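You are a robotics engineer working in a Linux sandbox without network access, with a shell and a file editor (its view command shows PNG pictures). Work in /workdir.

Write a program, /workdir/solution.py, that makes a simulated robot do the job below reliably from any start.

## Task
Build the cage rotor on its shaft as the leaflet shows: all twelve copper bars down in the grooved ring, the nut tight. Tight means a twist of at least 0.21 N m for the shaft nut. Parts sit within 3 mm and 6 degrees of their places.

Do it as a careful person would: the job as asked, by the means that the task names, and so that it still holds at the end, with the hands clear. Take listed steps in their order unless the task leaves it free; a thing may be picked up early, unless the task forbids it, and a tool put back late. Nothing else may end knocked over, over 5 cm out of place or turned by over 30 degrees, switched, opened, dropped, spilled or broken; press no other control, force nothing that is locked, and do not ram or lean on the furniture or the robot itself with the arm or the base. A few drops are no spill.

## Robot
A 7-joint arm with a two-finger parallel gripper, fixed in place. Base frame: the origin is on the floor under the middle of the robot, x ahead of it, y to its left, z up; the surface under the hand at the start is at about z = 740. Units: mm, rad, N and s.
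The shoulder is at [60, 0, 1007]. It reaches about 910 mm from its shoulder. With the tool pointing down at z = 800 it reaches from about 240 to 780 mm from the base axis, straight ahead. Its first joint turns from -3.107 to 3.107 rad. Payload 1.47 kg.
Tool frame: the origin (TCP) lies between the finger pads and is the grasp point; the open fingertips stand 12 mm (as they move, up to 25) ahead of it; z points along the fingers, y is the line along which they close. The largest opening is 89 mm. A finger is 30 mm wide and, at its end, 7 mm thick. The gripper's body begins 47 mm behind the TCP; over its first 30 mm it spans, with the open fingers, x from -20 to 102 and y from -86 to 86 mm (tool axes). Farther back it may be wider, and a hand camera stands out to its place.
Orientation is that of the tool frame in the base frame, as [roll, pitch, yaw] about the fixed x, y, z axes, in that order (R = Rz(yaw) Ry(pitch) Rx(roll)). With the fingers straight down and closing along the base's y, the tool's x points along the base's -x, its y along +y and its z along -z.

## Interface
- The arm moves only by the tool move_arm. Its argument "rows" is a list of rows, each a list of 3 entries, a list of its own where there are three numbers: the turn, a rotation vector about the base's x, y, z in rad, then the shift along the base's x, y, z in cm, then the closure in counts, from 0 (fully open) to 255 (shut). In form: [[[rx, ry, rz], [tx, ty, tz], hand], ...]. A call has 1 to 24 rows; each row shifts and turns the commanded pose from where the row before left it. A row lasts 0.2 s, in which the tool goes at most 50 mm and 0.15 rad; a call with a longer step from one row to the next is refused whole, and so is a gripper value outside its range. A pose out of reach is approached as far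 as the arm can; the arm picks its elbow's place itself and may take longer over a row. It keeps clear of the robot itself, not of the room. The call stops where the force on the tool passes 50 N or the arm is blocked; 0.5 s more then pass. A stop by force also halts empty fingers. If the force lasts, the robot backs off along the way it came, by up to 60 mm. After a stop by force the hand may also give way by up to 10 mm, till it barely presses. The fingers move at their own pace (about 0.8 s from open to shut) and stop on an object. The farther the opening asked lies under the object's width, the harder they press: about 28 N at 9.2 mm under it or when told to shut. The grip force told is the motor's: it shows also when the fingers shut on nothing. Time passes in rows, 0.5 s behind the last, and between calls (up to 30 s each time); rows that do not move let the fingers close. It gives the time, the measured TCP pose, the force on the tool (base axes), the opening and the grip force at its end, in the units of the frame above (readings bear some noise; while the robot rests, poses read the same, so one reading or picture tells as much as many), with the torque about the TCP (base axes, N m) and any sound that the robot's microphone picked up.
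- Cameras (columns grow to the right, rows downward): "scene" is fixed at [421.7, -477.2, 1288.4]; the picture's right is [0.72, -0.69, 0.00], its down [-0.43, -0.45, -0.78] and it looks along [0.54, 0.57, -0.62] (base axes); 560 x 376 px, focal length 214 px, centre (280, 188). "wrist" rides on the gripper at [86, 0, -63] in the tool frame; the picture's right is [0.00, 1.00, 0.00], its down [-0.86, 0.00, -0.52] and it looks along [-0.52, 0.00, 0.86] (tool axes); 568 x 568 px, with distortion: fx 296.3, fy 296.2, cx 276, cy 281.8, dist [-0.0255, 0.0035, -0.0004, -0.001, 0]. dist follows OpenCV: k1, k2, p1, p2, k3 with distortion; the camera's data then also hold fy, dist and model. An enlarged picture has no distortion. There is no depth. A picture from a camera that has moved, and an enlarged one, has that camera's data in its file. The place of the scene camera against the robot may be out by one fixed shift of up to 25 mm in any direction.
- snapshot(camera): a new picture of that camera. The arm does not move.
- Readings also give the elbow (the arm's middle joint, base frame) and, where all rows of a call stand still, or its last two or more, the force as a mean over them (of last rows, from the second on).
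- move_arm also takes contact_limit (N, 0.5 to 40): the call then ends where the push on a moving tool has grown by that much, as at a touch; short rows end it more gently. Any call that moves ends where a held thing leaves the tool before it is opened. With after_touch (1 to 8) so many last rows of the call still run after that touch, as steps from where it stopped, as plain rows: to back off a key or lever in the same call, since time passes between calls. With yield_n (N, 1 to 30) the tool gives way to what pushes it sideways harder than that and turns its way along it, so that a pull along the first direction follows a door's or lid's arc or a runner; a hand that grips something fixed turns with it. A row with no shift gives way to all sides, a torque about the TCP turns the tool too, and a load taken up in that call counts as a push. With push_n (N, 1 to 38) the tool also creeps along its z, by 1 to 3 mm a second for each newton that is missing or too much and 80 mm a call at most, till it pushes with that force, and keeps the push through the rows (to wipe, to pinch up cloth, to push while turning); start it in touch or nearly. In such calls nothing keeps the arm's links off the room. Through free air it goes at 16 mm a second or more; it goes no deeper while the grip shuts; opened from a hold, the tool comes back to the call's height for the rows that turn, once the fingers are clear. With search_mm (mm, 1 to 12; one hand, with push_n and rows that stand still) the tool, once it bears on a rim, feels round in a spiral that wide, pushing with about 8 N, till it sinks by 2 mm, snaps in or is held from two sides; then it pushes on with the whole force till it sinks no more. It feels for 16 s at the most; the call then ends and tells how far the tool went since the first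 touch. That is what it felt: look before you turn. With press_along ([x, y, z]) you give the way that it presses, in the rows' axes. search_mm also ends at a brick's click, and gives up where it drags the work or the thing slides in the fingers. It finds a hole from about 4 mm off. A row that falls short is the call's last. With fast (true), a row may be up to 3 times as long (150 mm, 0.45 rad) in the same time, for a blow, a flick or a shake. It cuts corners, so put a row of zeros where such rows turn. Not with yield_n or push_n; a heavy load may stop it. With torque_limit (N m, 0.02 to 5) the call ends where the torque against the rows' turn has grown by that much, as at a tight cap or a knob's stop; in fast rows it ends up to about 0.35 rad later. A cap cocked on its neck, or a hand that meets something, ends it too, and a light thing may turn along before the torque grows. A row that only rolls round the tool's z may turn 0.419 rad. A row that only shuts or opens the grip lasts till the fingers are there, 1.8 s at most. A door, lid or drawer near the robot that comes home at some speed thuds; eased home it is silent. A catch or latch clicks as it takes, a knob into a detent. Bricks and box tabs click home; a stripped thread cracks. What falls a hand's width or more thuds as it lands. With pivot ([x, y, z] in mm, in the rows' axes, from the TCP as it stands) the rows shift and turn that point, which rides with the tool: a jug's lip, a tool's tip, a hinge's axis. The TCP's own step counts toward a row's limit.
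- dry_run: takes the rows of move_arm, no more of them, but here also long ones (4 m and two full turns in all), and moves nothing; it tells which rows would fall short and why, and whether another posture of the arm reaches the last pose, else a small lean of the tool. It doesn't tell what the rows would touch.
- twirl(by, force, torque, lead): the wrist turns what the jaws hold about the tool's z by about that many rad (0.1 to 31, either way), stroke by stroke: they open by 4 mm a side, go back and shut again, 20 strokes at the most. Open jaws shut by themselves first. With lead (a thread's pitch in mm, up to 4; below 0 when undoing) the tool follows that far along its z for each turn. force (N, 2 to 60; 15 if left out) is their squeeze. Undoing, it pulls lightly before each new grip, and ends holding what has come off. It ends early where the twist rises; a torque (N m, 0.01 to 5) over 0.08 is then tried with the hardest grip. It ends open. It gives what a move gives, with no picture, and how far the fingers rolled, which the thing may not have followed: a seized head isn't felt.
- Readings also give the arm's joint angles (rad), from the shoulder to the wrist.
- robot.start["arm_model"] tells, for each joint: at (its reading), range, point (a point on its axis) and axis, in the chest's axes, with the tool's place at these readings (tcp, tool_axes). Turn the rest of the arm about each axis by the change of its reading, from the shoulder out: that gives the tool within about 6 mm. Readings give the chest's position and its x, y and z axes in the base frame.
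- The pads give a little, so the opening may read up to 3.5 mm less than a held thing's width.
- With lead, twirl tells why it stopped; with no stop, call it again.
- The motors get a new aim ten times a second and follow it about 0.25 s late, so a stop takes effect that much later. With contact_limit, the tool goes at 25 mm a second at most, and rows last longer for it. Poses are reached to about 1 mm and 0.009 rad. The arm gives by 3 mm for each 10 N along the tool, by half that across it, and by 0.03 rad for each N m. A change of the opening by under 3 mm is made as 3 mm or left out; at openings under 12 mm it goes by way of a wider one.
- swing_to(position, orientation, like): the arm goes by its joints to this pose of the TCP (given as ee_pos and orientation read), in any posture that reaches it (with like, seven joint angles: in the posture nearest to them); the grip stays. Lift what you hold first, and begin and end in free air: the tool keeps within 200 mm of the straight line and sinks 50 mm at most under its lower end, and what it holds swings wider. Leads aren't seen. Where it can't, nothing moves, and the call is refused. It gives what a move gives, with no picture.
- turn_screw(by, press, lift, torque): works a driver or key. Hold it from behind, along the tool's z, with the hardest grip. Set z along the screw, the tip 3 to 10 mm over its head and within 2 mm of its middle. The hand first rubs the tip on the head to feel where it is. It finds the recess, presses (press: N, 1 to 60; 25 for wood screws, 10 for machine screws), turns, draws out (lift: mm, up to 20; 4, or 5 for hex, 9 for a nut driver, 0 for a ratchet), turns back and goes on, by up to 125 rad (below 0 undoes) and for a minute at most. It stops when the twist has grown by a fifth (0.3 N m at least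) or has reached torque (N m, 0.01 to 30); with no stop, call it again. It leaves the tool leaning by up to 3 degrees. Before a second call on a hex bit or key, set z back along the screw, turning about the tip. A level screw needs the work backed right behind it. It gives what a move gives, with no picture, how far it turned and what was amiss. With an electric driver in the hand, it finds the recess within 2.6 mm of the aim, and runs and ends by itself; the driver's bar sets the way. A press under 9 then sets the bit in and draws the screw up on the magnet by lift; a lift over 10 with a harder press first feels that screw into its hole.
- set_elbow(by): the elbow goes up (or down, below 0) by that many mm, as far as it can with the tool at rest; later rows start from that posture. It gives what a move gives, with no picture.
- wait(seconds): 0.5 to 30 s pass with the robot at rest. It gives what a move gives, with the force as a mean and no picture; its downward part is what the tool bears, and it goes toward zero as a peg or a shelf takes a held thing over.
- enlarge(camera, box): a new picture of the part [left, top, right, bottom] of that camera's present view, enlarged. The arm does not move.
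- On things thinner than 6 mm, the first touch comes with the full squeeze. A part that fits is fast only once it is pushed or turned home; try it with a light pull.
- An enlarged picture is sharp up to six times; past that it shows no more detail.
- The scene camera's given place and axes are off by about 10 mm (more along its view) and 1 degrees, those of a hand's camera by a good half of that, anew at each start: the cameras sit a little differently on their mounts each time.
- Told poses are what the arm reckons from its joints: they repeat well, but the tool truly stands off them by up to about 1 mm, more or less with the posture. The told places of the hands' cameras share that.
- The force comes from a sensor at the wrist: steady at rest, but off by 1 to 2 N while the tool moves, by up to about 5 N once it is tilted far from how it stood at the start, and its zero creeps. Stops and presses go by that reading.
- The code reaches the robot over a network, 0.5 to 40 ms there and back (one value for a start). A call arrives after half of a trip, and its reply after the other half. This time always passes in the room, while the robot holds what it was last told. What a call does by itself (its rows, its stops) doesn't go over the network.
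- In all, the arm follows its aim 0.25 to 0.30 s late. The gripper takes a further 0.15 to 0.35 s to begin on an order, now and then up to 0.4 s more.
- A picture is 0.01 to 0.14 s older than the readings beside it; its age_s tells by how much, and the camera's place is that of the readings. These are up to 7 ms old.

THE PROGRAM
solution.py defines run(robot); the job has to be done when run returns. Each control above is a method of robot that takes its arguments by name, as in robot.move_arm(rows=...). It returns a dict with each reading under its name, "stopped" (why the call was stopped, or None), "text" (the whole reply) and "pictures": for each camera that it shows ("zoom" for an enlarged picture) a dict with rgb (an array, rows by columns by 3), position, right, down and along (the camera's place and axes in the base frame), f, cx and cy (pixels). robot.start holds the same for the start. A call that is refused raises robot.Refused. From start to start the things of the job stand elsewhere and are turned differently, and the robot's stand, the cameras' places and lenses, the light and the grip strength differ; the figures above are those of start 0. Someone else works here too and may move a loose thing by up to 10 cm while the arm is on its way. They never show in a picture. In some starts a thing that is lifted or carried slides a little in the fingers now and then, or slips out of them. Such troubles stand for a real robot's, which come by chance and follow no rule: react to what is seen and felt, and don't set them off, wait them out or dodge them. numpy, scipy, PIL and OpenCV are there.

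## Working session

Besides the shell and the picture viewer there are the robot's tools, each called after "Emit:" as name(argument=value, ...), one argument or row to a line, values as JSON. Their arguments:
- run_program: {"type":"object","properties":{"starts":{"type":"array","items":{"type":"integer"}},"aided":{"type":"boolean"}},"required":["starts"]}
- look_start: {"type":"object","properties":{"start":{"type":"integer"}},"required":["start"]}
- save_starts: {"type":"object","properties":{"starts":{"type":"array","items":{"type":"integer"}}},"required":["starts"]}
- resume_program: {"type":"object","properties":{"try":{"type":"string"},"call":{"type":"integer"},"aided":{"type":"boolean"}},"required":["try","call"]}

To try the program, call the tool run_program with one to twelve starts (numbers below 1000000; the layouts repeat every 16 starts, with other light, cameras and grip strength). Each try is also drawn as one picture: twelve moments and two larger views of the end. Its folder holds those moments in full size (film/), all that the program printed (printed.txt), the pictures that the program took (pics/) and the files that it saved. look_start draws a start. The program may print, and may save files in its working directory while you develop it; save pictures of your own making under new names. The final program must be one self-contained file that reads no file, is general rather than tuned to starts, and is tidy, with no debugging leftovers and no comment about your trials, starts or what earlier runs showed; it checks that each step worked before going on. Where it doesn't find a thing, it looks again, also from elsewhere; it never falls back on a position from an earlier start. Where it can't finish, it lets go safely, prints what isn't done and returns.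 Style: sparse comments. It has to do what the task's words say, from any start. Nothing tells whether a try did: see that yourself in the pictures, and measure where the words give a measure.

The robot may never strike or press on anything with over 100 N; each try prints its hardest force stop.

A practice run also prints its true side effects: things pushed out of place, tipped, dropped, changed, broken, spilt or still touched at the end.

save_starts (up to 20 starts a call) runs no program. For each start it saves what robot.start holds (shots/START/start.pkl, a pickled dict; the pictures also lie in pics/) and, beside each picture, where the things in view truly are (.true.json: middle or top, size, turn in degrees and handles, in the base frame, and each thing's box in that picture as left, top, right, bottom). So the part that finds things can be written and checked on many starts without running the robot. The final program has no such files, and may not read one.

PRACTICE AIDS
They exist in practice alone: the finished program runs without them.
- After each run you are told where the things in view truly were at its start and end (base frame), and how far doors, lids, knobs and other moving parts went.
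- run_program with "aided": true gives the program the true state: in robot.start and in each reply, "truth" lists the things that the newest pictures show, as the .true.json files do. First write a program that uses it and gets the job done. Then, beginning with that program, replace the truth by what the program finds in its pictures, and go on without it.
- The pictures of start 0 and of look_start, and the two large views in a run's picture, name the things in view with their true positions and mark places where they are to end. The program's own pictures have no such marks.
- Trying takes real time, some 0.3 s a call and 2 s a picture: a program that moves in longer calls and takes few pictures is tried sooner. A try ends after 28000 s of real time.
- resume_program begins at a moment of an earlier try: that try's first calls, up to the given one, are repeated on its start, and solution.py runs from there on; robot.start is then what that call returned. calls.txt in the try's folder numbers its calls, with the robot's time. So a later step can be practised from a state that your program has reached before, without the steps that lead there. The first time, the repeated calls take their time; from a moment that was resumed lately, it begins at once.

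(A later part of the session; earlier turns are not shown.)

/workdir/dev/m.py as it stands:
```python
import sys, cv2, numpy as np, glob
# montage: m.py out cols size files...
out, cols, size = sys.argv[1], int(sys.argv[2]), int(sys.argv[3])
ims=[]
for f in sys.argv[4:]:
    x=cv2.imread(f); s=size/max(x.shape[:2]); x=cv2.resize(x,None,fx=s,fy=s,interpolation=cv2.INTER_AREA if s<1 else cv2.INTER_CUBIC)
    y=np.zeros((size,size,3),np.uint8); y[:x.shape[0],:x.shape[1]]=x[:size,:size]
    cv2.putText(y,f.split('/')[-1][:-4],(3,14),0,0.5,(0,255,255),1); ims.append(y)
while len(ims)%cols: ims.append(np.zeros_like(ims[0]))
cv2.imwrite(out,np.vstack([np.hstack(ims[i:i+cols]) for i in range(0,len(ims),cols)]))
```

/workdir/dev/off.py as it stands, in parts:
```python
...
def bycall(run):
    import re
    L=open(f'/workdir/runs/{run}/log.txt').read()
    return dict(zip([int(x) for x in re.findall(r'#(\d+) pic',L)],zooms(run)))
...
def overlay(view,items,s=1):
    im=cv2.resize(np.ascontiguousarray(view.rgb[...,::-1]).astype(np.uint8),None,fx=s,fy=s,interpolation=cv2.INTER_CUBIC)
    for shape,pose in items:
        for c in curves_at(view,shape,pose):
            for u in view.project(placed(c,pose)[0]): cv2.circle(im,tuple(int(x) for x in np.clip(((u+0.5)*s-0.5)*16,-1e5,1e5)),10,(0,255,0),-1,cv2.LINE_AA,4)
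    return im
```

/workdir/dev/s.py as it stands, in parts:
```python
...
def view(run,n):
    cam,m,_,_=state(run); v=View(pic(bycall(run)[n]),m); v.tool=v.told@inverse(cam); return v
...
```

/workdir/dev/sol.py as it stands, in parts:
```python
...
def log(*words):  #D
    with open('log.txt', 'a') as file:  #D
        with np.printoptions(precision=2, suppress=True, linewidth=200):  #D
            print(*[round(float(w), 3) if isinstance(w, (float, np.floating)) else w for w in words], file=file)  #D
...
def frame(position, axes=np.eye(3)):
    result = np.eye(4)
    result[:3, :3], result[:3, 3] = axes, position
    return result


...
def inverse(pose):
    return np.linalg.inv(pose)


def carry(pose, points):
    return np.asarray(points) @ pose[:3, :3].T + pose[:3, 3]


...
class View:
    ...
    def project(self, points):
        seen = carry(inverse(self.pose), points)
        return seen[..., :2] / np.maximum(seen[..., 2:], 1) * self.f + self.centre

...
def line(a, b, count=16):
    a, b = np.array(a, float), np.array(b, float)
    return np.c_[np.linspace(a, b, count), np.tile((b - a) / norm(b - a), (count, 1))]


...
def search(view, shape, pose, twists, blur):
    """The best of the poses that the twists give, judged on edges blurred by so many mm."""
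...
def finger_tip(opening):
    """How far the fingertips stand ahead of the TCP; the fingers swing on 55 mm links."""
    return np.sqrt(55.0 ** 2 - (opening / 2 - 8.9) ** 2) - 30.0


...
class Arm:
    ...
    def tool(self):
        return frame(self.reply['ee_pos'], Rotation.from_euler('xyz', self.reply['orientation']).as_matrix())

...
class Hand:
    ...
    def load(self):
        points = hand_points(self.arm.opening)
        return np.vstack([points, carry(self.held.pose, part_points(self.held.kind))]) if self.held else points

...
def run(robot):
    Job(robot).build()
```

```bash
cd /workdir && for s in 4 14 7; do echo == $s; grep -n -E "twirl|twist|on shaft shaft|STOPPED" runs/011_start$s/log.txt | cut -c1-330 | head -24; done; tail -30 runs/012_start8/log.txt | cut -c1-220
```

```text
== 4
558:on shaft shaft nut 0.865 [ 0.94 -0.14  0.29] 0.0
564:on shaft shaft nut 0.929 [ 0.84 -0.38  9.88] 0.0
568:  #369 twirl 24 578.1 [574.7  -80.6  897.2   -2.94   0.01   0.01] 18.5 None : 7
572:on shaft shaft nut 0.921 [ 1.33 -0.52  5.83] 0.0
576:  #376 twirl 24 652.9 [574.6  -80.4  892.9   -2.95   0.     0.01] 18.5 None : 7
580:on shaft shaft nut 0.975 [ 0.98 -0.3   1.26] 0.0
587:twist 0.11 [0.05, 0.02, 0.13] None
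589:  #387 twirl 8.275 687.5 [574.9  -80.7  892.8   -1.29  -0.     0.  ] 0.017 the twist at the wrist rose to the torque asked for : 2
590:stopped: the twist at the wrist rose to the torque asked for
594:on shaft shaft nut 0.85 [ 1.1  -0.2   1.11] 0.0
600:twist 0.02 [0.08, 0.0, 0.0] stopped in row 19: the torque grew by the amount asked; the commanded pose is now the measured one
602:  #397 twirl 7.662 732.1 [575.7  -80.7  893.    -0.54   0.     0.  ] 2.478 the twist at the wrist rose to the torque asked for : 4
603:stopped: the twist at the wrist rose to the torque asked for
607:on shaft shaft nut 0.87 [1.28 0.06 1.23] 0.0
613:twist 0.07 [0.1, 0.0, -0.06] stopped in row 3: the torque grew by the amount asked; the commanded pose is now the measured one
615:  #407 twirl 8.14 755.2 [575.6  -80.8  892.1   -0.55  -0.     0.  ] 0.297 the twist at the wrist rose to the torque asked for : 2
616:stopped: the twist at the wrist rose to the torque asked for
620:on shaft shaft nut 0.766 [ 1.5  -0.44  1.53] 0.0
626:twist 0.02 [0.16, -0.04, 0.0] stopped in row 3: the torque grew by the amount asked; the commanded pose is now the measured one
628:  #417 twirl 9.426 812.3 [575.5 -80.6 892.1  -0.2   0.    0. ] 6.336 the twist at the wrist rose to the torque asked for : 6
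629:stopped: the twist at the wrist rose to the torque asked for
633:on shaft shaft nut 0.816 [ 1.   -0.35  1.1 ] 0.0
639:twist 0.08 [-0.03, 0.05, -0.07] stopped in row 5: the torque grew by the amount asked; the commanded pose is now the measured one
641:  #427 twirl 7.626 834.5 [575.2  -80.3  892.2   -0.25  -0.     0.  ] 0.017 the twist at the wrist rose to the torque asked for : 2
== 14
552:on shaft shaft nut 0.938 [ 0.4   0.22 -0.15] 0.0
558:on shaft shaft nut 0.966 [ 1.03 -0.19 10.25] 0.0
562:  #364 twirl 24 553.7 [ 524.9  -180.5   897.7    -3.17    0.01    0.  ] 18.5 None : 7
566:on shaft shaft nut 0.948 [ 0.7  -0.3   5.29] 0.0
570:  #371 twirl 24 626.9 [ 524.3  -180.2   892.1    -3.17    0.     -0.01] 18.5 None : 7
574:on shaft shaft nut 0.913 [0.53 0.03 1.03] 0.0
581:twist 0.18 [0.07, 0.07, 0.19] None
583:  #382 twirl 7.305 660.3 [ 524.6  -181.    892.     -1.31    0.      0.  ] 0.017 the twist at the wrist rose to the torque asked for : 2
584:stopped: the twist at the wrist rose to the torque asked for
588:on shaft shaft nut 0.922 [ 0.89 -0.19  1.25] 0.0
594:twist 0.09 [0.1, 0.06, -0.08] stopped in row 9: the torque grew by the amount asked; the commanded pose is now the measured one
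596:  #392 twirl 8.244 689.9 [ 524.6  -180.1   892.6    -1.74   -0.      0.  ] 1.03 the twist at the wrist rose to the torque asked for : 2
597:stopped: the twist at the wrist rose to the torque asked for
601:on shaft shaft nut 0.866 [ 0.67 -0.34  0.8 ] 0.0
607:twist 0.07 [0.05, 0.01, -0.06] stopped in row 11: the torque grew by the amount asked; the commanded pose is now the measured one
609:  #402 twirl 6.342 731.1 [ 524.3  -180.2   892.4    -0.18    0.      0.  ] 2.67 the twist at the wrist rose to the torque asked for : 4
610:stopped: the twist at the wrist rose to the torque asked for
614:on shaft shaft nut 0.908 [ 0.73 -0.24  0.8 ] 0.0
620:twist 0.02 [0.12, -0.01, -0.02] stopped in row 12: the torque grew by the amount asked; the commanded pose is now the measured one
622:  #412 twirl 6.335 793.8 [ 524.5  -180.4   892.3    -0.23   -0.     -0.  ] 5.812 the twist at the wrist rose to the torque asked for : 7
623:stopped: the twist at the wrist rose to the torque asked for
627:on shaft shaft nut 0.926 [ 0.64 -0.32  1.15] 0.0
633:twist 0.02 [0.11, 0.05, -0.01] stopped in row 15: the torque grew by the amount asked; the commanded pose is now the measured one
635:  #422 twirl 7.815 835.2 [ 523.9  -179.5   892.2    -1.01    0.01    0.  ] 3.438 the twist at the wrist rose to the torque asked for : 4
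== 7
605:on shaft shaft nut 0.864 [ 0.31  0.09 -0.01] 0.0
611:on shaft shaft nut 0.944 [ 3.11 -0.76 12.57] -1.015
615:  #405 twirl 24 631.8 [ 525.3  -179.7   899.3    -3.     -0.01   -0.01] 18.326 None : 7
619:on shaft shaft nut 0.914 [ 0.76 -0.24  5.5 ] 0.0
623:  #412 twirl 24 705.1 [ 525.2  -180.1   893.7    -3.18   -0.01   -0.  ] 18.5 None : 7
627:on shaft shaft nut 0.857 [ 0.82 -0.18  1.06] 0.0
634:twist 0.07 [-0.08, 0.02, 0.07] None
636:  #423 twirl 7.436 739.0 [ 524.8  -180.5   891.7    -1.6    -0.01   -0.  ] 0.175 the twist at the wrist rose to the torque asked for : 2
637:stopped: the twist at the wrist rose to the torque asked for
641:on shaft shaft nut 0.861 [ 1.   -0.16  0.87] 0.0
647:twist 0.07 [-0.12, 0.03, -0.08] stopped in row 8: the torque grew by the amount asked; the commanded pose is now the measured one
649:  #433 twirl 6.658 766.9 [ 525.6  -180.8   891.8    -0.92   -0.01   -0.  ] 0.367 the twist at the wrist rose to the torque asked for : 2
650:stopped: the twist at the wrist rose to the torque asked for
654:on shaft shaft nut 0.922 [ 0.87 -0.44  1.12] 0.0
660:twist 0.02 [-0.1, -0.03, -0.03] stopped in row 9: the torque grew by the amount asked; the commanded pose is now the measured one
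662:  #443 twirl 7.686 792.4 [ 526.   -180.7   892.2    -0.53   -0.     -0.  ] 0.017 the twist at the wrist rose to the torque asked for : 2
663:stopped: the twist at the wrist rose to the torque asked for
667:on shaft shaft nut 0.908 [ 1.18 -0.26  1.04] 0.0
673:twist 0.03 [-0.08, 0.04, -0.04] stopped in row 11: the torque grew by the amount asked; the commanded pose is now the measured one
675:  #453 twirl 7.354 818.2 [ 525.5  -181.1   892.1    -0.92   -0.     -0.  ] 0.297 the twist at the wrist rose to the torque asked for : 2
676:stopped: the twist at the wrist rose to the torque asked for
680:on shaft shaft nut 0.939 [ 1.04 -0.13  0.85] 0.0
686:twist 0.09 [-0.11, 0.07, 0.08] stopped in row 10: the torque grew by the amount asked; the commanded pose is now the measured one
688:  #463 twirl 6.551 844.9 [ 525.5  -180.6   891.8    -0.92   -0.     -0.  ] 0.367 the twist at the wrist rose to the torque asked for : 2
  #25 t64 mv [ 475.94 -359.23  960.     -3.1     0.      0.  ] err [-1.54 -3.57 -0.4 ] J [-0.2  0.3 -0.6  1.7  0.2  1.2  2.2] F [-0.4  0.3 -0.1] op 88.9 0.1
  #26 t66 mv [ 494.42 -181.9   960.     -3.07    0.      0.  ] err [-1.32 -3.9  -0.8 ] J [ 0.1  0.  -0.5  2.1 -0.   1.1  2.7] F [-0.2 -0.1  0. ] op 88.9 0.1
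  #27 t67 mv [ 516.33 -343.    960.     -2.63    0.      0.  ] err [-1.33 -5.   -0.1 ] J [-0.2  0.4 -0.5  1.6  0.2  1.2  1.8] F [-0.4 -0.1  0. ] op 88.9 0.0
  #28 t69 mv [ 498.73 -196.07  960.     -2.61    0.      0.  ] err [-1.13 -4.03  0.1 ] J [ 0.1  0.  -0.5  2.   0.   1.1  2.2] F [-0.6  0.1 -0.1] op 88.9 0.2
  #29 t71 mv [ 492.22 -392.79  960.     -2.33    0.      0.  ] err [-0.92 -4.11 -0.5 ] J [-0.3  0.4 -0.6  1.5  0.2  1.2  1.4] F [-0.3  0.2 -0.4] op 88.9 0.1
  #30 t72 mv [ 509.79 -206.96  960.     -2.08    0.      0.  ] err [-1.59 -3.34 -0.8 ] J [-0.   0.1 -0.4  2.   0.   1.1  1.6] F [-0.6 -0.2 -0.1] op 88.9 0.1
  #31 t74 mv [ 537.32 -375.28  960.     -1.46    0.      0.  ] err [-1.32 -4.52 -0.4 ] J [-0.4  0.5 -0.4  1.4  0.2  1.3  0.7] F [-0.4  0.2  0.1] op 88.9 0.1
  #32 t76 mv [ 524.51 -210.77  960.     -1.56    0.      0.  ] err [-1.21 -3.83 -0.3 ] J [-0.1  0.1 -0.4  1.9  0.1  1.1  1.1] F [-0.5  0.1  0. ] op 88.9 0.1
  #33 t78 mv [ 514.62 -422.48  960.     -1.05    0.      0.  ] err [-1.12 -4.12 -0.7 ] J [-0.5  0.6 -0.4  1.3  0.2  1.3  0.2] F [-0.3  0.3  0. ] op 88.9 0.1
  #34 t80 mv [ 539.42 -207.16  960.     -1.04    0.      0.  ] err [-1.32 -3.34 -0.7 ] J [-0.1  0.2 -0.3  1.8  0.1  1.1  0.6] F [-0.5  0.1 -0.2] op 88.9 0.0
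  #35 t81 mv [ 555.59 -401.98  960.     -0.78    0.      0.  ] err [-0.89 -4.02 -0.7 ] J [-0.5  0.6 -0.3  1.2  0.2  1.3 -0. ] F [-0.4  0.1  0.1] op 88.9 0.0
  #36 t83 mv [ 549.5  -195.4   960.     -0.51    0.      0.  ] err [-0.9 -3.5 -0.2] J [-0.2  0.2 -0.3  1.8  0.1  1.1  0.1] F [-0.7  0.  -0.1] op 88.9 0.1
  #37 t85 mv [ 532.13 -444.21  960.      0.14    0.      0.  ] err [-1.93 -4.29 -0.4 ] J [-0.6  0.7 -0.2  1.1  0.2  1.4 -1. ] F [-0.3  0.2 -0.1] op 88.9 0.1
  #38 t87 mv [ 554.13 -180.94  960.      0.01    0.      0.  ] err [-0.63 -3.46 -0.4 ] J [-0.2  0.2 -0.2  1.8  0.   1.1 -0.4] F [-0.2  0.1 -0.5] op 88.9 0.0
  #39 t90 mv [ 570.85 -422.44  960.      0.5     0.      0.  ] err [-0.95 -3.66 -0.6 ] J [-0.6  0.8 -0.2  1.   0.1  1.4 -1.3] F [-0.4  0.2  0. ] op 88.9 0.0
  #40 t92 mv [ 550.   -166.07  960.      0.53    0.      0.  ] err [-1.2  -3.23 -0.7 ] J [-0.3  0.2 -0.1  1.9  0.   1.1 -0.9] F [-0.3  0.1 -0.1] op 88.9 0.1
  #41 t94 mv [ 542.95 -467.93  960.      1.02    0.      0.  ] err [-0.95 -4.27 -0.7 ] J [-0.7  0.8 -0.1  0.8  0.1  1.5 -1.8] F [-0.4  0.   0.1] op 88.9 0.1
  #42 t96 mv [ 538.6  -155.54  960.      1.06    0.      0.  ] err [-0.9  -3.96 -0.3 ] J [-0.3  0.1  0.   1.9  0.   1.1 -1.4] F [-0.4 -0.1 -0.3] op 88.9 0.2
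  #43 t98 mv [ 578.72 -447.52  960.      1.58    0.      0.  ] err [-1.52 -3.88 -1.2 ] J [-0.7  0.9 -0.   0.7  0.   1.5 -2.3] F [-0.6  0.6 -0.3] op 88.9 0.2
  #44 t100 mv [ 523.79 -151.62  960.      1.58    0.      0.  ] err [-1.09 -3.38 -0.3 ] J [-0.4  0.1  0.1  2.  -0.   1.1 -1.9] F [-0.3  0.2 -0.2] op 88.9 0.1
  #45 t104 mv [ 550.42 -496.27  960.      2.01    0.      0.  ] err [-2.32  5.57 -0.7 ] J [-0.8  1.1 -0.   0.3  0.   1.7 -2.8] F [-0.3  0.  -0.3] op 88.9 0.1 out of reach, approached as far as the arm can: row 8 (row 8: 
  #46 t107 mv [ 509.19 -155.93  960.      2.1     0.      0.  ] err [-2.19  4.13 -0.9 ] J [-0.4  0.   0.1  2.  -0.   1.1 -2.4] F [-0.2  0.   0.1] op 88.9 0.0
  #47 t110 mv [ 598.72 -481.03  960.      0.36    0.04   -0.11] err [-6.52 15.43 -1.9 ] J [-0.7  1.1 -0.1  0.4  0.2  1.6 -1.2] F [-0.4  0.2 -0.1] op 88.9 0.1 out of reach, approached as far as the arm can: row 13 (row 13
  #48 t114 mv [ 500.37 -165.76  960.      2.33    0.09    0.08] err [0.03 0.76 0.6 ] J [-0.7  0.1  0.3  1.9  0.   1.2 -2.7] F [-0.5  0.2 -0.3] op 88.9 0.1
  #49 t119 mv [ 356.78 -149.81  960.     -0.47    0.      0.  ] err [1.32 1.31 0.4 ] J [-0.9 -0.5  0.4  2.5  0.2  1.1 -0.2] F [-0.2 -0.2 -0.1] op 88.9 0.1
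  #50 t121 mv [ 523.98 -181.15  960.     -0.51    0.      0.  ] err [0.92 1.55 0.1 ] J [-0.9  0.1  0.5  1.9 -0.1  1.1  0.2] F [-0.5  0.5  0. ] op 88.9 0.0
  #51 t124 mv [ 292.43 -417.92  960.     -1.06    0.      0.  ] err [0.97 1.42 0.3 ] J [-1.2  0.   0.1  2.  -0.   1.1  0. ] F [-0.4  0.1 -0.4] op 88.9 0.0
  #52 t126 mv [ 524.06 -181.15  960.     -0.37    0.     -0.01] err [2.24 2.15 0.1 ] J [-0.9  0.1  0.6  1.9 -0.1  1.1  0.1] F [-0.3  0.   0. ] op 88.9 0.0
  #53 t129 mv [ 590.16 -556.45  960.     -0.81   -0.25   -0.24] err [1.34 1.45 0.  ] J [-0.9  0.9  0.3  0.8 -0.3  1.1  0.1] F [-0.3  0.4 -0.2] op 88.9 0.1
  #54 t131 mv [ 572.8  -448.6   978.07   -0.69   -0.18   -0.18] err [1.4  2.3  0.33] J [-1.   0.6  0.4  1.3 -0.3  1.   0.1] F [-0.4  0.   0. ] op 88.9 0.1
```

```bash
cd /workdir && for s in 5 8 9; do echo == $s; tail -22 runs/011_start$s/log.txt | cut -c1-260; done; cat dev/t4.py
```

```text
== 5
  #122 pic drift [-0.01 -0.4   0.29  0.24  0.39  0.31]
  #123 pic drift [ 0.   -0.17  0.1  -0.01  0.03 -0.01]
  #124 pic drift [ 0.    0.01 -0.   -0.01  0.   -0.01]
rack [ 572.26 -390.16  770.  ] {0, 1, 2, 3, 4, 5, 6, 7, 8, 9, 10, 11} loose [('drill', [772.1, -163.2], 1.0), ('lamin', [694.1, -277.7], 0.96), ('shaft', [405.6, -348.5], 1.0), ('space', [453.4, -580.4], 0.97)]
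grasp lamination pack 1.217 38.355 [ 694.09 -277.72  763.2    -0.69   -0.     -0.  ] 74
  #125 t202 mv [ 694.09 -277.72  853.2    -0.69    0.      0.  ] err [-2.79  1.72 -0.2 ] F [ 0.4  0.3 -0.3] op 74.5 0.1
  #126 pic drift [-1.99  1.01 -0.06  1.11 -0.01 -0.13]
flat lamination pack [ 692.18 -278.43  745.91] [-1.9  -0.71 -1.09] 0.972
   keyway [2.96 0.79 0.41]
grasp lamination pack 1.216 36.267 [ 692.18 -278.43  763.2    -0.69   -0.     -0.  ] 74
  #127 t204 mv [ 692.18 -278.43  813.2    -0.69    0.      0.  ] err [-0.28  0.53  0.4 ] F [ 0.1  0.1 -0.5] op 74.5 0.0
  #128 t207 mv [ 692.18 -278.43  763.2    -0.69    0.      0.  ] err [-0.28  0.53  0.4 ] F [ 0.1  0.1 -0.6] op 74.5 0.0
  #129 pic drift [ 0.43  0.32  0.68 -0.03 -0.16 -0.26]
flat lamination pack [ 692.31 -278.26  746.37] [ 0.13  0.18 -0.63] 0.944
   keyway [2.91 0.6  0.47]
  #130 t209 mv [ 692.62 -278.11  763.87   -0.7    -0.     -0.  ] err [-0.62  0.21 -0.07] F [-0.1  0.7 -0.5] op 57.7 24.9
  #131 t210 mv [ 692.62 -278.11  793.87   -0.7    -0.     -0.  ] err [-0.22  0.21 -0.57] F [ 0.3  0.1 -2.5] op 57.7 24.4
  #132 t211 mv [ 580.51 -185.45  932.82    2.14    0.      0.  ] err [110.89 -91.35 -56.62] F [-0.1  0.2 -2.3] op 57.7 25.3 out of reach, approached as far as the arm can: row 3 (row 3: joint 1 
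  #133 t212 mv [ 574.91 -180.81  932.87    2.28    0.      0.  ] err [116.59 -94.59 -47.27] F [ 0.3  0.1 -2.4] op 57.7 24.6 out of reach, approached as far as the arm can: row 1 (row 1: joint 1 
  #134 t213 mv [ 574.91 -180.81  932.87    2.28    0.      0.  ] err [116.09 -93.49 -39.17] F [ 0.2  0.1 -2.4] op 57.7 25.0 out of reach, approached as far as the arm can: row 1 (row 1: joint 1 
STOPPED the arm cannot get there
  #135 t214 mv [ 685.5  -271.91  975.14   -0.69   -0.01   -0.01] err [  5.    -1.49 -73.84] F [ 0.3  0.3 -2.1] op 57.7 25.3 out of reach, approached as far as the arm can: row 1 (row 1: joint 1 
== 8
flat spacer collar [ 292.83 -417.79  749.05] [ 0.22 -0.18  1.05] 0.99
  #314 t451 mv [ 293.   -417.54  768.48   -1.07   -0.     -0.  ] err [ 0.6  -0.16  0.12] F [-0.4  0.   0.2] op 25.5 27.0
  #315 t452 mv [ 293.   -417.54  798.48   -1.07   -0.     -0.  ] err [0.7  0.14 0.62] F [-0.3  0.2 -0.4] op 25.5 27.2
  #316 t455 mv [ 524.06 -181.15  937.48   -0.37   -0.     -0.01] err [ 1.54 -0.15  0.02] F [-0.3 -0.1 -0.5] op 25.5 27.1
  #317 pic drift [0.88 0.28 0.57 0.27 0.47 0.02]
in hand spacer collar 0.885 [ 0.02  0.05 19.52] [ 0.    0.05 -0.96] [ 0.  0. -0.] 
  #318 t456 mv [ 524.08 -181.1   922.52   -0.37   -0.     -0.01] err [ 0.02 -1.   -0.52] F [-0.1  0.1 -0.1] op 25.5 27.0
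  #319 pic drift [-0.67 -0.59 -0.23  0.14 -0.84  0.46]
in hand spacer collar 0.876 [ 0.02  0.06 19.53] [-0.    0.01  0.  ] [-0. -0.  0.] 
   feed from 894.764 to 861.342 fix [ 0.68  0.6   0.   -0.07  0.42 -0.23] aside [0. 0. 0. 0. 0. 0.]
  #320 t459 mv [ 524.09 -181.09  888.87   -0.37   -0.     -0.01] err [ 0.71 -0.21 -0.57] F [-0.1  0.4 -0.1] op 25.5 27.0
  #321 t461 mv [ 524.09 -181.09  888.87   -0.37   -0.     -0.01] err [ 0.71 -0.21 -0.57] F [-0.3  0.1  0.3] op 35.0 0.1
  #322 t462 mv [ 524.09 -181.09  933.43   -0.37   -0.     -0.01] err [ 0.41 -0.41 -0.63] F [-0.4  0.1  0.1] op 35.0 0.1
  #323 pic drift [-0.27 -0.1  -0.14  0.11  0.38 -0.01]
on shaft spacer collar 0.95 [0.11 0.41 2.02] -0.0
=== STEP 20 after call 323
grasp shaft nut 9.396 14.637 [ 590.16 -556.45  769.85   -0.81   -0.25   -0.24] 45.0
  #324 t464 mv [ 590.16 -556.45  859.85   -0.81   -0.25   -0.24] err [-18.16 109.55  75.75] F [-0.7 -0.1  0. ] op 45.6 0.1 out of reach, approached as far as the arm can: row 8 (row 8: joint 1 
  #325 t465 mv [ 590.16 -556.45  859.85   -0.81   -0.25   -0.24] err [-17.86 108.25  75.25] F [-0.5  0.2  0.1] op 45.6 0.1 out of reach, approached as far as the arm can: row 1 (row 1: joint 1 
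  #326 t466 mv [ 590.16 -556.45  859.85   -0.81   -0.25   -0.24] err [-17.36 107.85  73.95] F [-0.3  0.2  0.2] op 45.6 0.2 out of reach, approached as far as the arm can: row 1 (row 1: joint 1 
STOPPED the arm cannot get there
  #327 t467 mv [ 572.8  -448.6   978.07   -0.69   -0.18   -0.18] err [  0.4    1.   -37.97] F [-0.3  0.2  0.2] op 45.6 0.2 out of reach, approached as far as the arm can: row 1 (row 1: joint 1 
== 9
  #86 pic drift [ 0.38 -0.16  0.26 -0.23 -0.24  0.01]
  #87 pic drift [ 0.    0.11 -0.1   0.02  0.02  0.01]
  #88 pic drift [-0.11 -0.    0.   -0.   -0.    0.01]
rack [ 534.5  -248.62  770.  ] {0, 1, 2, 3, 4, 5, 6, 7, 8, 9, 10, 11} loose [('drill', [682.1, 222.0], 1.0), ('lamin', [627.2, 112.3], 0.99), ('lamin', [610.6, 20.0], 0.95), ('lamin', [262.5, 109.0], 0.94), ('lamin', [345.4, -80.9], 0.94), ('shaft', [584.0, -4
grasp lamination pack 1.057 106.322 [262.54 109.01 763.2    0.49   0.    -0.  ] 74
  #89 t155 mv [262.54 109.01 853.2    0.49   0.     0.  ] err [-0.04 -1.31 -0.1 ] F [ 0.  -0.2  0.1] op 74.4 0.0
  #90 pic drift [ 0.18 -0.91 -0.23  0.07  0.2  -0.08]
flat lamination pack [262.73 109.56 747.12] [0.19 0.55 0.12] 0.942
   keyway [3.16 0.61 0.43]
grasp lamination pack 0.618 106.64 [262.73 109.56 763.2    0.5    0.    -0.  ] 74
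  #91 t157 mv [262.73 109.56 813.2    0.5    0.     0.  ] err [-0.13  0.14  0.2 ] F [0.5 0.2 0.2] op 74.4 0.0
  #92 t160 mv [262.73 109.56 763.2    0.5    0.     0.  ] err [-0.23 -0.06  0.1 ] F [ 0.4 -0.2  0. ] op 74.4 0.0
  #93 pic drift [-0.08  0.3   0.33 -0.03  0.06  0.05]
flat lamination pack [262.93 109.67 747.68] [0.2  0.11 0.68] 0.92
   keyway [3.02 0.81 0.55]
  #94 t162 mv [262.65 109.86 763.52   0.5    0.     0.  ] err [-0.05 -0.46 -0.12] F [ 1.   0.1 -0.1] op 58.1 26.9
  #95 t163 mv [262.65 109.86 793.52   0.5    0.     0.  ] err [-0.85 -0.86 -0.12] F [ 0.8 -0.2 -2.3] op 58.1 26.9
  #96 t165 mv [524.66 -80.08 932.52   1.38  -0.     0.  ] err [-102.76   74.78   -1.82] F [ 0.  -0.3 -1.7] op 58.1 26.6 out of reach, approached as far as the arm can: row 9 (row 9: joint 6,
  #97 t166 mv [524.66 -80.08 932.52   1.38  -0.     0.  ] err [-103.16   74.98   -1.42] F [-0.3  0.  -2.1] op 58.1 27.2 out of reach, approached as far as the arm can: row 1 (row 1: joint 6,
  #98 t167 mv [524.66 -80.08 932.52   1.38  -0.     0.  ] err [-102.06   74.88   -1.92] F [ 0.3  0.1 -2.1] op 58.1 27.2 out of reach, approached as far as the arm can: row 1 (row 1: joint 6,
STOPPED the arm cannot get there
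  #99 t168 mv [422.6   -5.2  974.94   1.03  -0.    -0.01] err [ -1.4    1.4  -34.04] F [ 0.2  0.1 -2.3] op 58.1 27.2 out of reach, approached as far as the arm can: row 1 (row 1: joint 6,
from s import *
sol.DEBUG=True
ims=[]
held=frame([-7,0,finger_tip(6)-19+37],np.diag([1.,-1,-1]))
for run,n in (('011_start8',286),('011_start10',201),('011_start10',274),('011_start10',334),('011_start15',270),('011_start3',300)):
    v=view(run,n); s=fit_held_bar(v,held); ims.append(overlay(v,[(held_bar_shape,s.pose)],1.3)[:,250:490])
cv2.imwrite('../v/a.png',np.hstack(ims))
```

```bash
cd /workdir && ls runs/011_start9 | head; sed -n 90,100p runs/011_start9/calls.txt | cut -c1-400; cat runs/011_start9/printed.txt; grep -E "^  #(7[5-9]|8[0-9]) " runs/011_start9/log.txt | cut -c1-230; head -30 runs/012_start8/log.txt | cut -c1-200; python3 - <<'E'
import pickle,glob
f=glob.glob('/workdir/shots/*/start.pkl')[0]
s=pickle.load(open(f,'rb'))
print(s['arm_model']); print(s['text'][:1500])
E
```

```text
calls.txt
film
film.png
log.txt
pics
printed.txt
solution.py
state_0.pkl
state_25.pkl
state_45.pkl
90 155.4 s enlarge
91 157.2 s move_arm
92 159.9 s move_arm
93 159.9 s enlarge
94 161.8 s move_arm
95 162.8 s move_arm
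96 165.3 s move_arm
97 166.1 s move_arm
98 166.9 s move_arm
99 167.7 s move_arm
the lamination pack is not where it was; looking again
the lamination pack is not in the hand; looking again
Stopped: the arm cannot get there. Not done: pack 1, pack 2, pack 3, pack 4, bar 1, bar 2, bar 3, bar 4, bar 5, bar 6, bar 7, bar 8, bar 9, bar 10, bar 11, bar 12, the drilled ring, the collar, setting the nut on, tightening the nut.
  #75 t133 mv [524.68 -79.93 961.    -0.17   0.     0.  ] err [-0.18 -0.47  1.2 ] F [ 0.5 -0.4 -0.5] op 47.4 0.1
  #76 pic drift [ 0.37  0.06  1.14 -0.11 -0.12  0.17]
  #77 t136 mv [ 355.48 -238.94 1100.     -0.68   -0.39   -0.48] err [-1.28 -0.66  0.1 ] F [-0.1  0.3 -0.2] op 47.4 0.1
  #78 pic drift [-0.88 -0.97  0.36  0.31  0.17 -0.4 ]
  #79 pic drift [ 0.06  0.08 -0.09  0.01 -0.01  0.03]
  #80 pic drift [0.07 0.   0.01 0.   0.   0.02]
  #81 t138 mv [ 435.73  -56.79 1100.     -0.15   -0.09   -0.61] err [-0.53  0.19 -0.6 ] F [-0.3  0.2 -0.4] op 47.4 0.0
  #82 pic drift [-0.05  0.55 -0.35  0.02  0.12 -0.28]
  #83 pic drift [ 0.03  0.16 -0.01 -0.04  0.03 -0.03]
  #84 pic drift [ 0.01  0.   -0.    0.01  0.01 -0.01]
  #85 t140 mv [ 412.89  140.95 1100.      0.38    0.23   -0.58] err [-0.19 -0.55  0.1 ] F [ 0.  -0.1 -0.2] op 47.4 0.0
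  #86 pic drift [ 0.38 -0.16  0.26 -0.23 -0.24  0.01]
  #87 pic drift [ 0.    0.11 -0.1   0.02  0.02  0.01]
  #88 pic drift [-0.11 -0.    0.   -0.   -0.    0.01]
  #89 t155 mv [262.54 109.01 853.2    0.49   0.     0.  ] err [-0.04 -1.31 -0.1 ] F [ 0.  -0.2  0.1] op 74.4 0.0
  #2 t5 mv [ 412.89  140.95 1100.      0.38    0.23   -0.58] err [ 0.01 -1.35  0.7 ] J [ 0.2 -0.8  0.1  2.6  0.2  0.8 -0.2] F [0.  0.1 0.1] op 88.9 0.1
  #3 t7 mv [ 435.73  -56.79 1100.     -0.15   -0.09   -0.61] err [-0.23 -1.81  0.1 ] J [-0.2 -0.8  0.   2.6  0.   0.8 -0. ] F [0.1 0.5 0.1] op 88.9 0.0
  #4 t9 mv [ 355.48 -238.94 1100.     -0.68   -0.39   -0.48] err [-0.08 -1.26  0.3 ] J [-0.4 -0.8 -0.2  2.6 -0.3  0.8  0.2] F [-0.1  0.2 -0.1] op 88.9 0.1
  #5 t14 mv [ 522.31 -177.16  960.     -2.97   -0.      0.  ] err [-0.81 -1.94 -0.5 ] J [-0.6  0.1  0.2  2.  -0.   1.1  2.6] F [-0.1 -0.1  0. ] op 88.9 0.2
  #6 t17 mv [ 519.46 -207.03  960.     -1.67    0.      0.  ] err [-0.26 -2.57 -0.6 ] J [-0.7  0.1  0.2  1.9 -0.   1.1  1.3] F [ 0.   0.5 -0.1] op 88.9 0.1
  #7 t19 mv [ 522.31 -177.16  966.     -0.37    0.      0.  ] err [-0.71 -2.34 -0.4 ] J [-0.7  0.1  0.3  1.9 -0.   1.1  0. ] F [ 0.  -0.2 -0.4] op 88.9 0.1
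  #8 t20 mv [ 559.66 -191.47  960.     -0.37    0.      0.  ] err [-0.46 -2.33 -0.6 ] J [-0.7  0.2  0.4  1.8 -0.1  1.1  0.1] F [-0.1  0.1 -0.2] op 88.9 0.0
  #9 t23 mv [ 516.37 -185.2   976.      0.93    0.      0.  ] err [-0.87 -2.   -0.3 ] J [-0.8  0.1  0.4  1.9 -0.   1.1 -1.3] F [-0.1  0.1 -0.2] op 88.9 0.1
  #10 t25 mv [ 497.68 -145.64  960.      2.23    0.      0.  ] err [-0.88 -1.76 -0.5 ] J [-0.8 -0.   0.5  2.1  0.   1.1 -2.6] F [ 0.  -0.1  0.2] op 88.9 0.0
  #11 t31 mv [526.25 -97.66 960.    -0.72  -0.49   0.01] err [-0.65 -2.24 -0.9 ] J [-0.6  0.   0.6  2.1 -0.6  1.1  1. ] F [-0.1  0.3 -0.2] op 88.9 0.0
  #12 t32 mv [526.25 -97.66 960.    -0.72  -0.49   0.01] err [-0.65 -2.44 -0.7 ] J [-0.6  0.   0.6  2.1 -0.6  1.1  1. ] F [-0.3  0.4 -0.5] op 88.9 0.0
  #13 t34 mv [534.5  -83.67 960.    -1.58  -0.63   0.01] err [-0.7  -2.33 -0.1 ] J [-0.5  0.1  0.6  2.1 -0.7  1.2  2. ] F [-0.3  0.5 -0.4] op 88.9 0.2
  #14 t37 mv [ 520.43 -179.65  960.     -0.37   -0.23   -0.58] err [-0.63 -2.95 -0.6 ] J [-0.3 -0.2 -0.1  2.6 -0.   0.2  0. ] F [0.  0.4 0.1] op 88.9 0.1
  #15 t40 mv [373.47 117.55 960.     0.36   0.     0.  ] err [-0.97 -3.15 -0.2 ] J [ 0.1 -0.5  0.2  2.5  0.1  1.1 -0.1] F [ 0.   0.  -0.1] op 88.9 0.0
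  #16 t43 mv [ 524.34 -181.27  960.     -0.49    0.      0.  ] err [-0.34 -3.33 -0.5 ] J [-0.3  0.1 -0.1  1.9  0.   1.1  0.1] F [-0.2  0.3 -0.2] op 88.9 0.0
  #17 t44 mv [454.36  15.18 960.     0.04   0.     0.  ] err [-0.16 -2.98 -0.5 ] J [-0.1 -0.2  0.1  2.3  0.   1.1 -0. ] F [-0.1  0.  -0.1] op 88.9 0.0
  #18 t47 mv [ 524.3  -180.93  960.      1.13    0.      0.  ] err [-0.2  -3.17 -0.5 ] J [-0.2  0.1 -0.2  1.9  0.   1.1 -1.5] F [ 0.   0.1 -0.1] op 88.9 0.0
  #19 t50 mv [516.6  243.49 960.     0.49   0.     0.  ] err [-1.1  -3.19 -1.  ] J [ 0.3  0.2  0.2  1.9 -0.   1.1  0. ] F [-0.4  0.1 -0.6] op 88.9 0.0
  #20 t52 mv [ 523.89 -181.26  960.      0.52   -0.01    0.  ] err [-1.29 -4.24 -0.1 ] J [-0.2  0.1 -0.2  1.9  0.   1.1 -0.9] F [-0.2  0.  -0.2] op 88.9 0.1
  #21 t54 mv [672.65  31.88 960.     0.47   0.     0.  ] err [-1.55 -3.88 -0.5 ] J [ 0.1  0.5 -0.   1.4  0.   1.3 -0.4] F [-0.3  0.  -0.1] op 88.9 0.0
  #22 t56 mv [672.53  32.18 960.     0.05   0.     0.  ] err [-0.63 -4.08 -0.2 ] J [ 0.1  0.5 -0.1  1.4  0.1  1.3 -0. ] F [-0.3 -0.2  0. ] op 88.9 0.0
  #23 t58 mv [ 523.6  -181.36  960.      0.32    0.      0.  ] err [-0.9  -4.44 -0.4 ] J [-0.2  0.1 -0.2  1.9  0.   1.1 -0.7] F [-0.1 -0.1 -0.2] op 88.9 0.1
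  #24 t63 mv [ 475.94 -359.23  960.     -3.1     0.      0.  ] err [-1.54 -3.87 -0.3 ] J [-0.2  0.3 -0.6  1.7  0.2  1.2  2.2] F [-0.2  0.3 -0.4] op 88.9 0.1
  #25 t64 mv [ 475.94 -359.23  960.     -3.1     0.      0.  ] err [-1.54 -3.57 -0.4 ] J [-0.2  0.3 -0.6  1.7  0.2  1.2  2.2] F [-0.4  0.3 -0.1] op 88.9 0.1
  #26 t66 mv [ 494.42 -181.9   960.     -3.07    0.      0.  ] err [-1.32 -3.9  -0.8 ] J [ 0.1  0.  -0.5  2.1 -0.   1.1  2.7] F [-0.2 -0.1  0. ] op 88.9 0.1
  #27 t67 mv [ 516.33 -343.    960.     -2.63    0.      0.  ] err [-1.33 -5.   -0.1 ] J [-0.2  0.4 -0.5  1.6  0.2  1.2  1.8] F [-0.4 -0.1  0. ] op 88.9 0.0
  #28 t69 mv [ 498.73 -196.07  960.     -2.61    0.      0.  ] err [-1.13 -4.03  0.1 ] J [ 0.1  0.  -0.5  2.   0.   1.1  2.2] F [-0.6  0.1 -0.1] op 88.9 0.2
  #29 t71 mv [ 492.22 -392.79  960.     -2.33    0.      0.  ] err [-0.92 -4.11 -0.5 ] J [-0.3  0.4 -0.6  1.5  0.2  1.2  1.4] F [-0.3  0.2 -0.4] op 88.9 0.1
  #30 t72 mv [ 509.79 -206.96  960.     -2.08    0.      0.  ] err [-1.59 -3.34 -0.8 ] J [-0.   0.1 -0.4  2.   0.   1.1  1.6] F [-0.6 -0.2 -0.1] op 88.9 0.1
  #31 t74 mv [ 537.32 -375.28  960.     -1.46    0.      0.  ] err [-1.32 -4.52 -0.4 ] J [-0.4  0.5 -0.4  1.4  0.2  1.3  0.7] F [-0.4  0.2  0.1] op 88.9 0.1
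{'at': [1.4954, -0.8327, -0.75067, 1.80223, -0.57317, 1.95198, -2.44189], 'range': [[-3.05433, 3.05433], [-2.02458, 2.05949], [-3.05433, 3.05433], [-0.05236, 3.15905], [-3.05433, 3.05433], [-1.65806, 3.10669], [-3.05433, 3.05433]], 'point': [[60.0, 0.0, 0.0], [60.0, 0.0, 0.0], [43.7, -216.1, 197.2], [81.3, -193.1, 225.6], [333.4, -36.5, 413.4], [333.4, -36.5, 413.4], [391.5, 12.5, 316.4]], 'axis': [[0.0, 0.0, 1.0], [-0.9972, 0.0753, 0.0], [-0.0557, -0.7376, 0.6729], [-0.6945, 0.5128, 0.5046], [0.7109, 0.5968, 0.3721], [-0.6434, 0.7656, 0.0014], [-0.0008, 0.0012, -1.0]], 'slides': [False, False, False, False, False, False, False], 'tcp': [391.4, 12.7, 166.6], 'tool_axes': [[-1.0, 0.0009, 0.0008], [0.0009, 1.0, 0.0012], [-0.0008, 0.0012, -1.0]]}
time: 0.0
ee_pos: [391.5, 12.5, 1173.6]
orientation: [3.14, 0.0, 3.14]
force: [0.0, 0.0, 0.0]
moment: [0.0, 0.0, 0.0]
opening: 88.7
finger_force: 0.0
joint angles: [1.496, -0.833, -0.75, 1.803, -0.572, 1.951, -2.442]
elbow: [81.0, -193.0, 1233.1]
chest position: [0.1, 0.1, 1007.0]
chest axes: [[1.0, 0.0, 0.0], [0.0, 1.0, 0.0], [0.0, 0.0, 1.0]]
```

```bash
cd /workdir
grep -n -E "LOST|STEP|rack " runs/011_start3/log.txt | tail -22 | cut -c1-200; cd dev; python3 - <<'E'
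from s import *
bc=bycall('011_start3'); ks=sorted(bc); print(ks[-50:])
import subprocess
fs=[bc[k] for k in ks[-45:-36]]
subprocess.run(['python3','m.py','../v/a.png','3','560']+fs)
E
```

```text
146:LOST the lamination pack is not in the hand
164:rack [ 583.44 -285.53  770.  ] {0, 1, 2, 3, 4, 5, 6, 7, 8, 9, 10, 11} loose [('drill', [738.1, 57.3], 1.0), ('lamin', [686.5, 267.4], 0.97), ('lamin', [820.2, 171.5], 0.96), ('shaft', [483.1, -201
194:=== STEP 5 after call 121
240:=== STEP 6 after call 149
262:=== STEP 7 after call 164
284:=== STEP 8 after call 179
306:=== STEP 9 after call 194
328:=== STEP 10 after call 209
350:=== STEP 11 after call 224
372:=== STEP 12 after call 239
394:=== STEP 13 after call 254
404:LOST the copper bar is not in the hand
423:rack [ 582.13 -284.46  770.  ] {0, 1, 2, 3} loose [('drill', [738.2, 57.5], 1.0), ('shaft', [483.0, -200.7], 1.0), ('space', [742.2, -326.6], 0.92)]
445:=== STEP 14 after call 292
467:=== STEP 15 after call 307
489:=== STEP 16 after call 322
511:=== STEP 17 after call 337
525:rack [ 581.95 -283.77  770.  ] set() loose [('drill', [738.4, 57.6], 1.0), ('shaft', [483.0, -201.0], 1.0), ('space', [742.2, -326.8], 0.95)]
538:rack [ 582.05 -283.49  770.  ] set() loose [('drill', [739.5, 57.8], 1.0), ('shaft', [483.0, -200.7], 1.0), ('space', [739.4, -325.6], 0.97)]
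551:rack [ 581.85 -283.88  770.  ] set() loose [('drill', [739.4, 57.7], 1.0), ('shaft', [483.6, -201.0], 1.0), ('space', [743.1, -327.0], 0.97)]
564:rack [ 581.07 -283.82  770.  ] set() loose [('drill', [737.6, 57.4], 1.0), ('shaft', [481.6, -199.8], 1.0), ('space', [739.5, -325.7], 0.91)]
577:rack [ 581.09 -283.38  770.  ] set() loose [('drill', [738.1, 57.6], 1.0), ('shaft', [483.4, -200.9], 1.0), ('space', [742.5, -326.8], 0.99)]
[324, 326, 330, 332, 337, 340, 341, 342, 344, 345, 346, 348, 349, 350, 352, 353, 354, 356, 357, 358, 360, 361, 362, 364, 365, 366, 368, 369, 370, 372, 373, 374, 376, 377, 378, 380, 381, 382, 384, 385, 386, 388, 389, 390, 392, 393, 394, 396, 397, 398]
```

View /workdir/v/a.png

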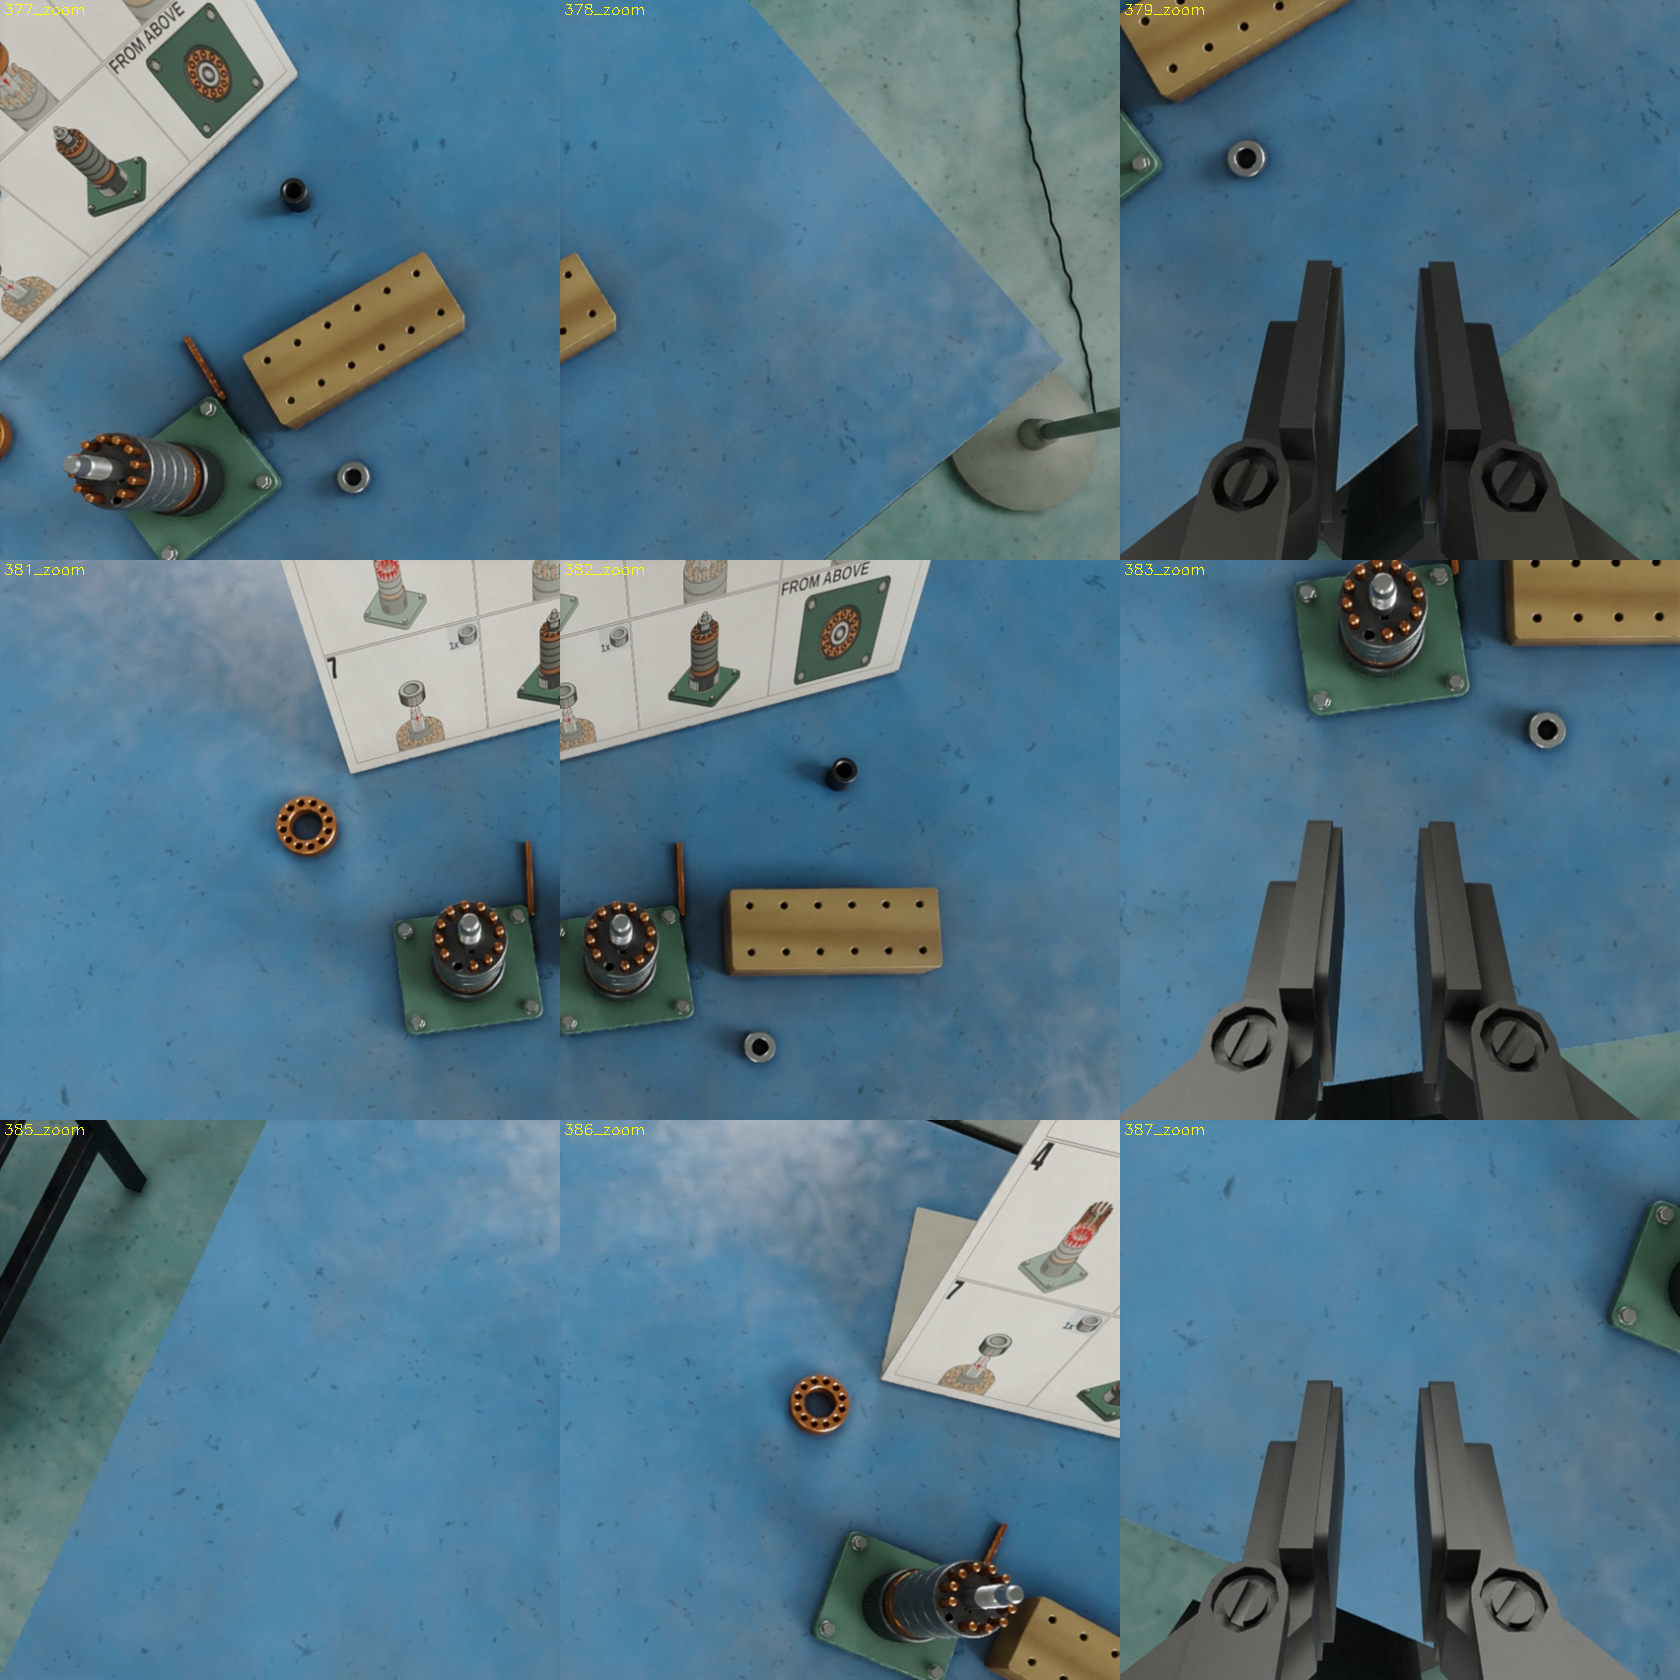

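```bash
cd /workdir/dev && python3 - <<'E'
from s import *
ims=[]
held=frame([-7,0,finger_tip(6)-19+37],np.diag([1.,-1,-1]))
for run,n in (('011_start8',286),('011_start10',201),('011_start10',334),('011_start15',270),('011_start3',300),('011_start4',200),('011_start6',200),('011_start7',250),('011_start12',250),('011_start13',250)):
    L=open(f'/workdir/runs/{run}/log.txt').read().split('\n')
    ns=[int(re.search(r'#(\d+)',L[i-1]).group(1)) for i,l in enumerate(L) if l.startswith('in hand copper')]
    n=min(ns,key=lambda k:abs(k-n))
    v=view(run,n); im=overlay(v,[],1.4)
    for z in (37,-37):
        u=v.project(carry(v.tool@held,z*Z))*1.4; cv2.line(im,(int(u[0])+45,int(u[1])),(int(u[0])+70,int(u[1])),(0,255,0),1)
    c=int(u[0]); ims.append(im[:,max(0,c-90):max(0,c-90)+180]); print(run,n,carry(inverse(v.tool),v.eye))
cv2.imwrite('../v/a.png',np.hstack(ims))
E
```

```text
011_start8 286 [ 88.29   2.86 -61.98]
011_start10 201 [ 82.05  -7.49 -63.54]
011_start10 334 [ 82.05  -7.49 -63.54]
011_start15 270 [ 87.19  -4.39 -58.44]
011_start3 300 [ 93.89  -0.36 -67.65]
011_start4 203 [ 97.1    0.66 -72.4 ]
011_start6 198 [ 86.85   3.26 -60.7 ]
011_start7 245 [ 90.68  -3.73 -59.93]
011_start12 256 [ 86.66  -3.64 -63.92]
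011_start13 244 [ 80.46  -0.68 -54.97]
```

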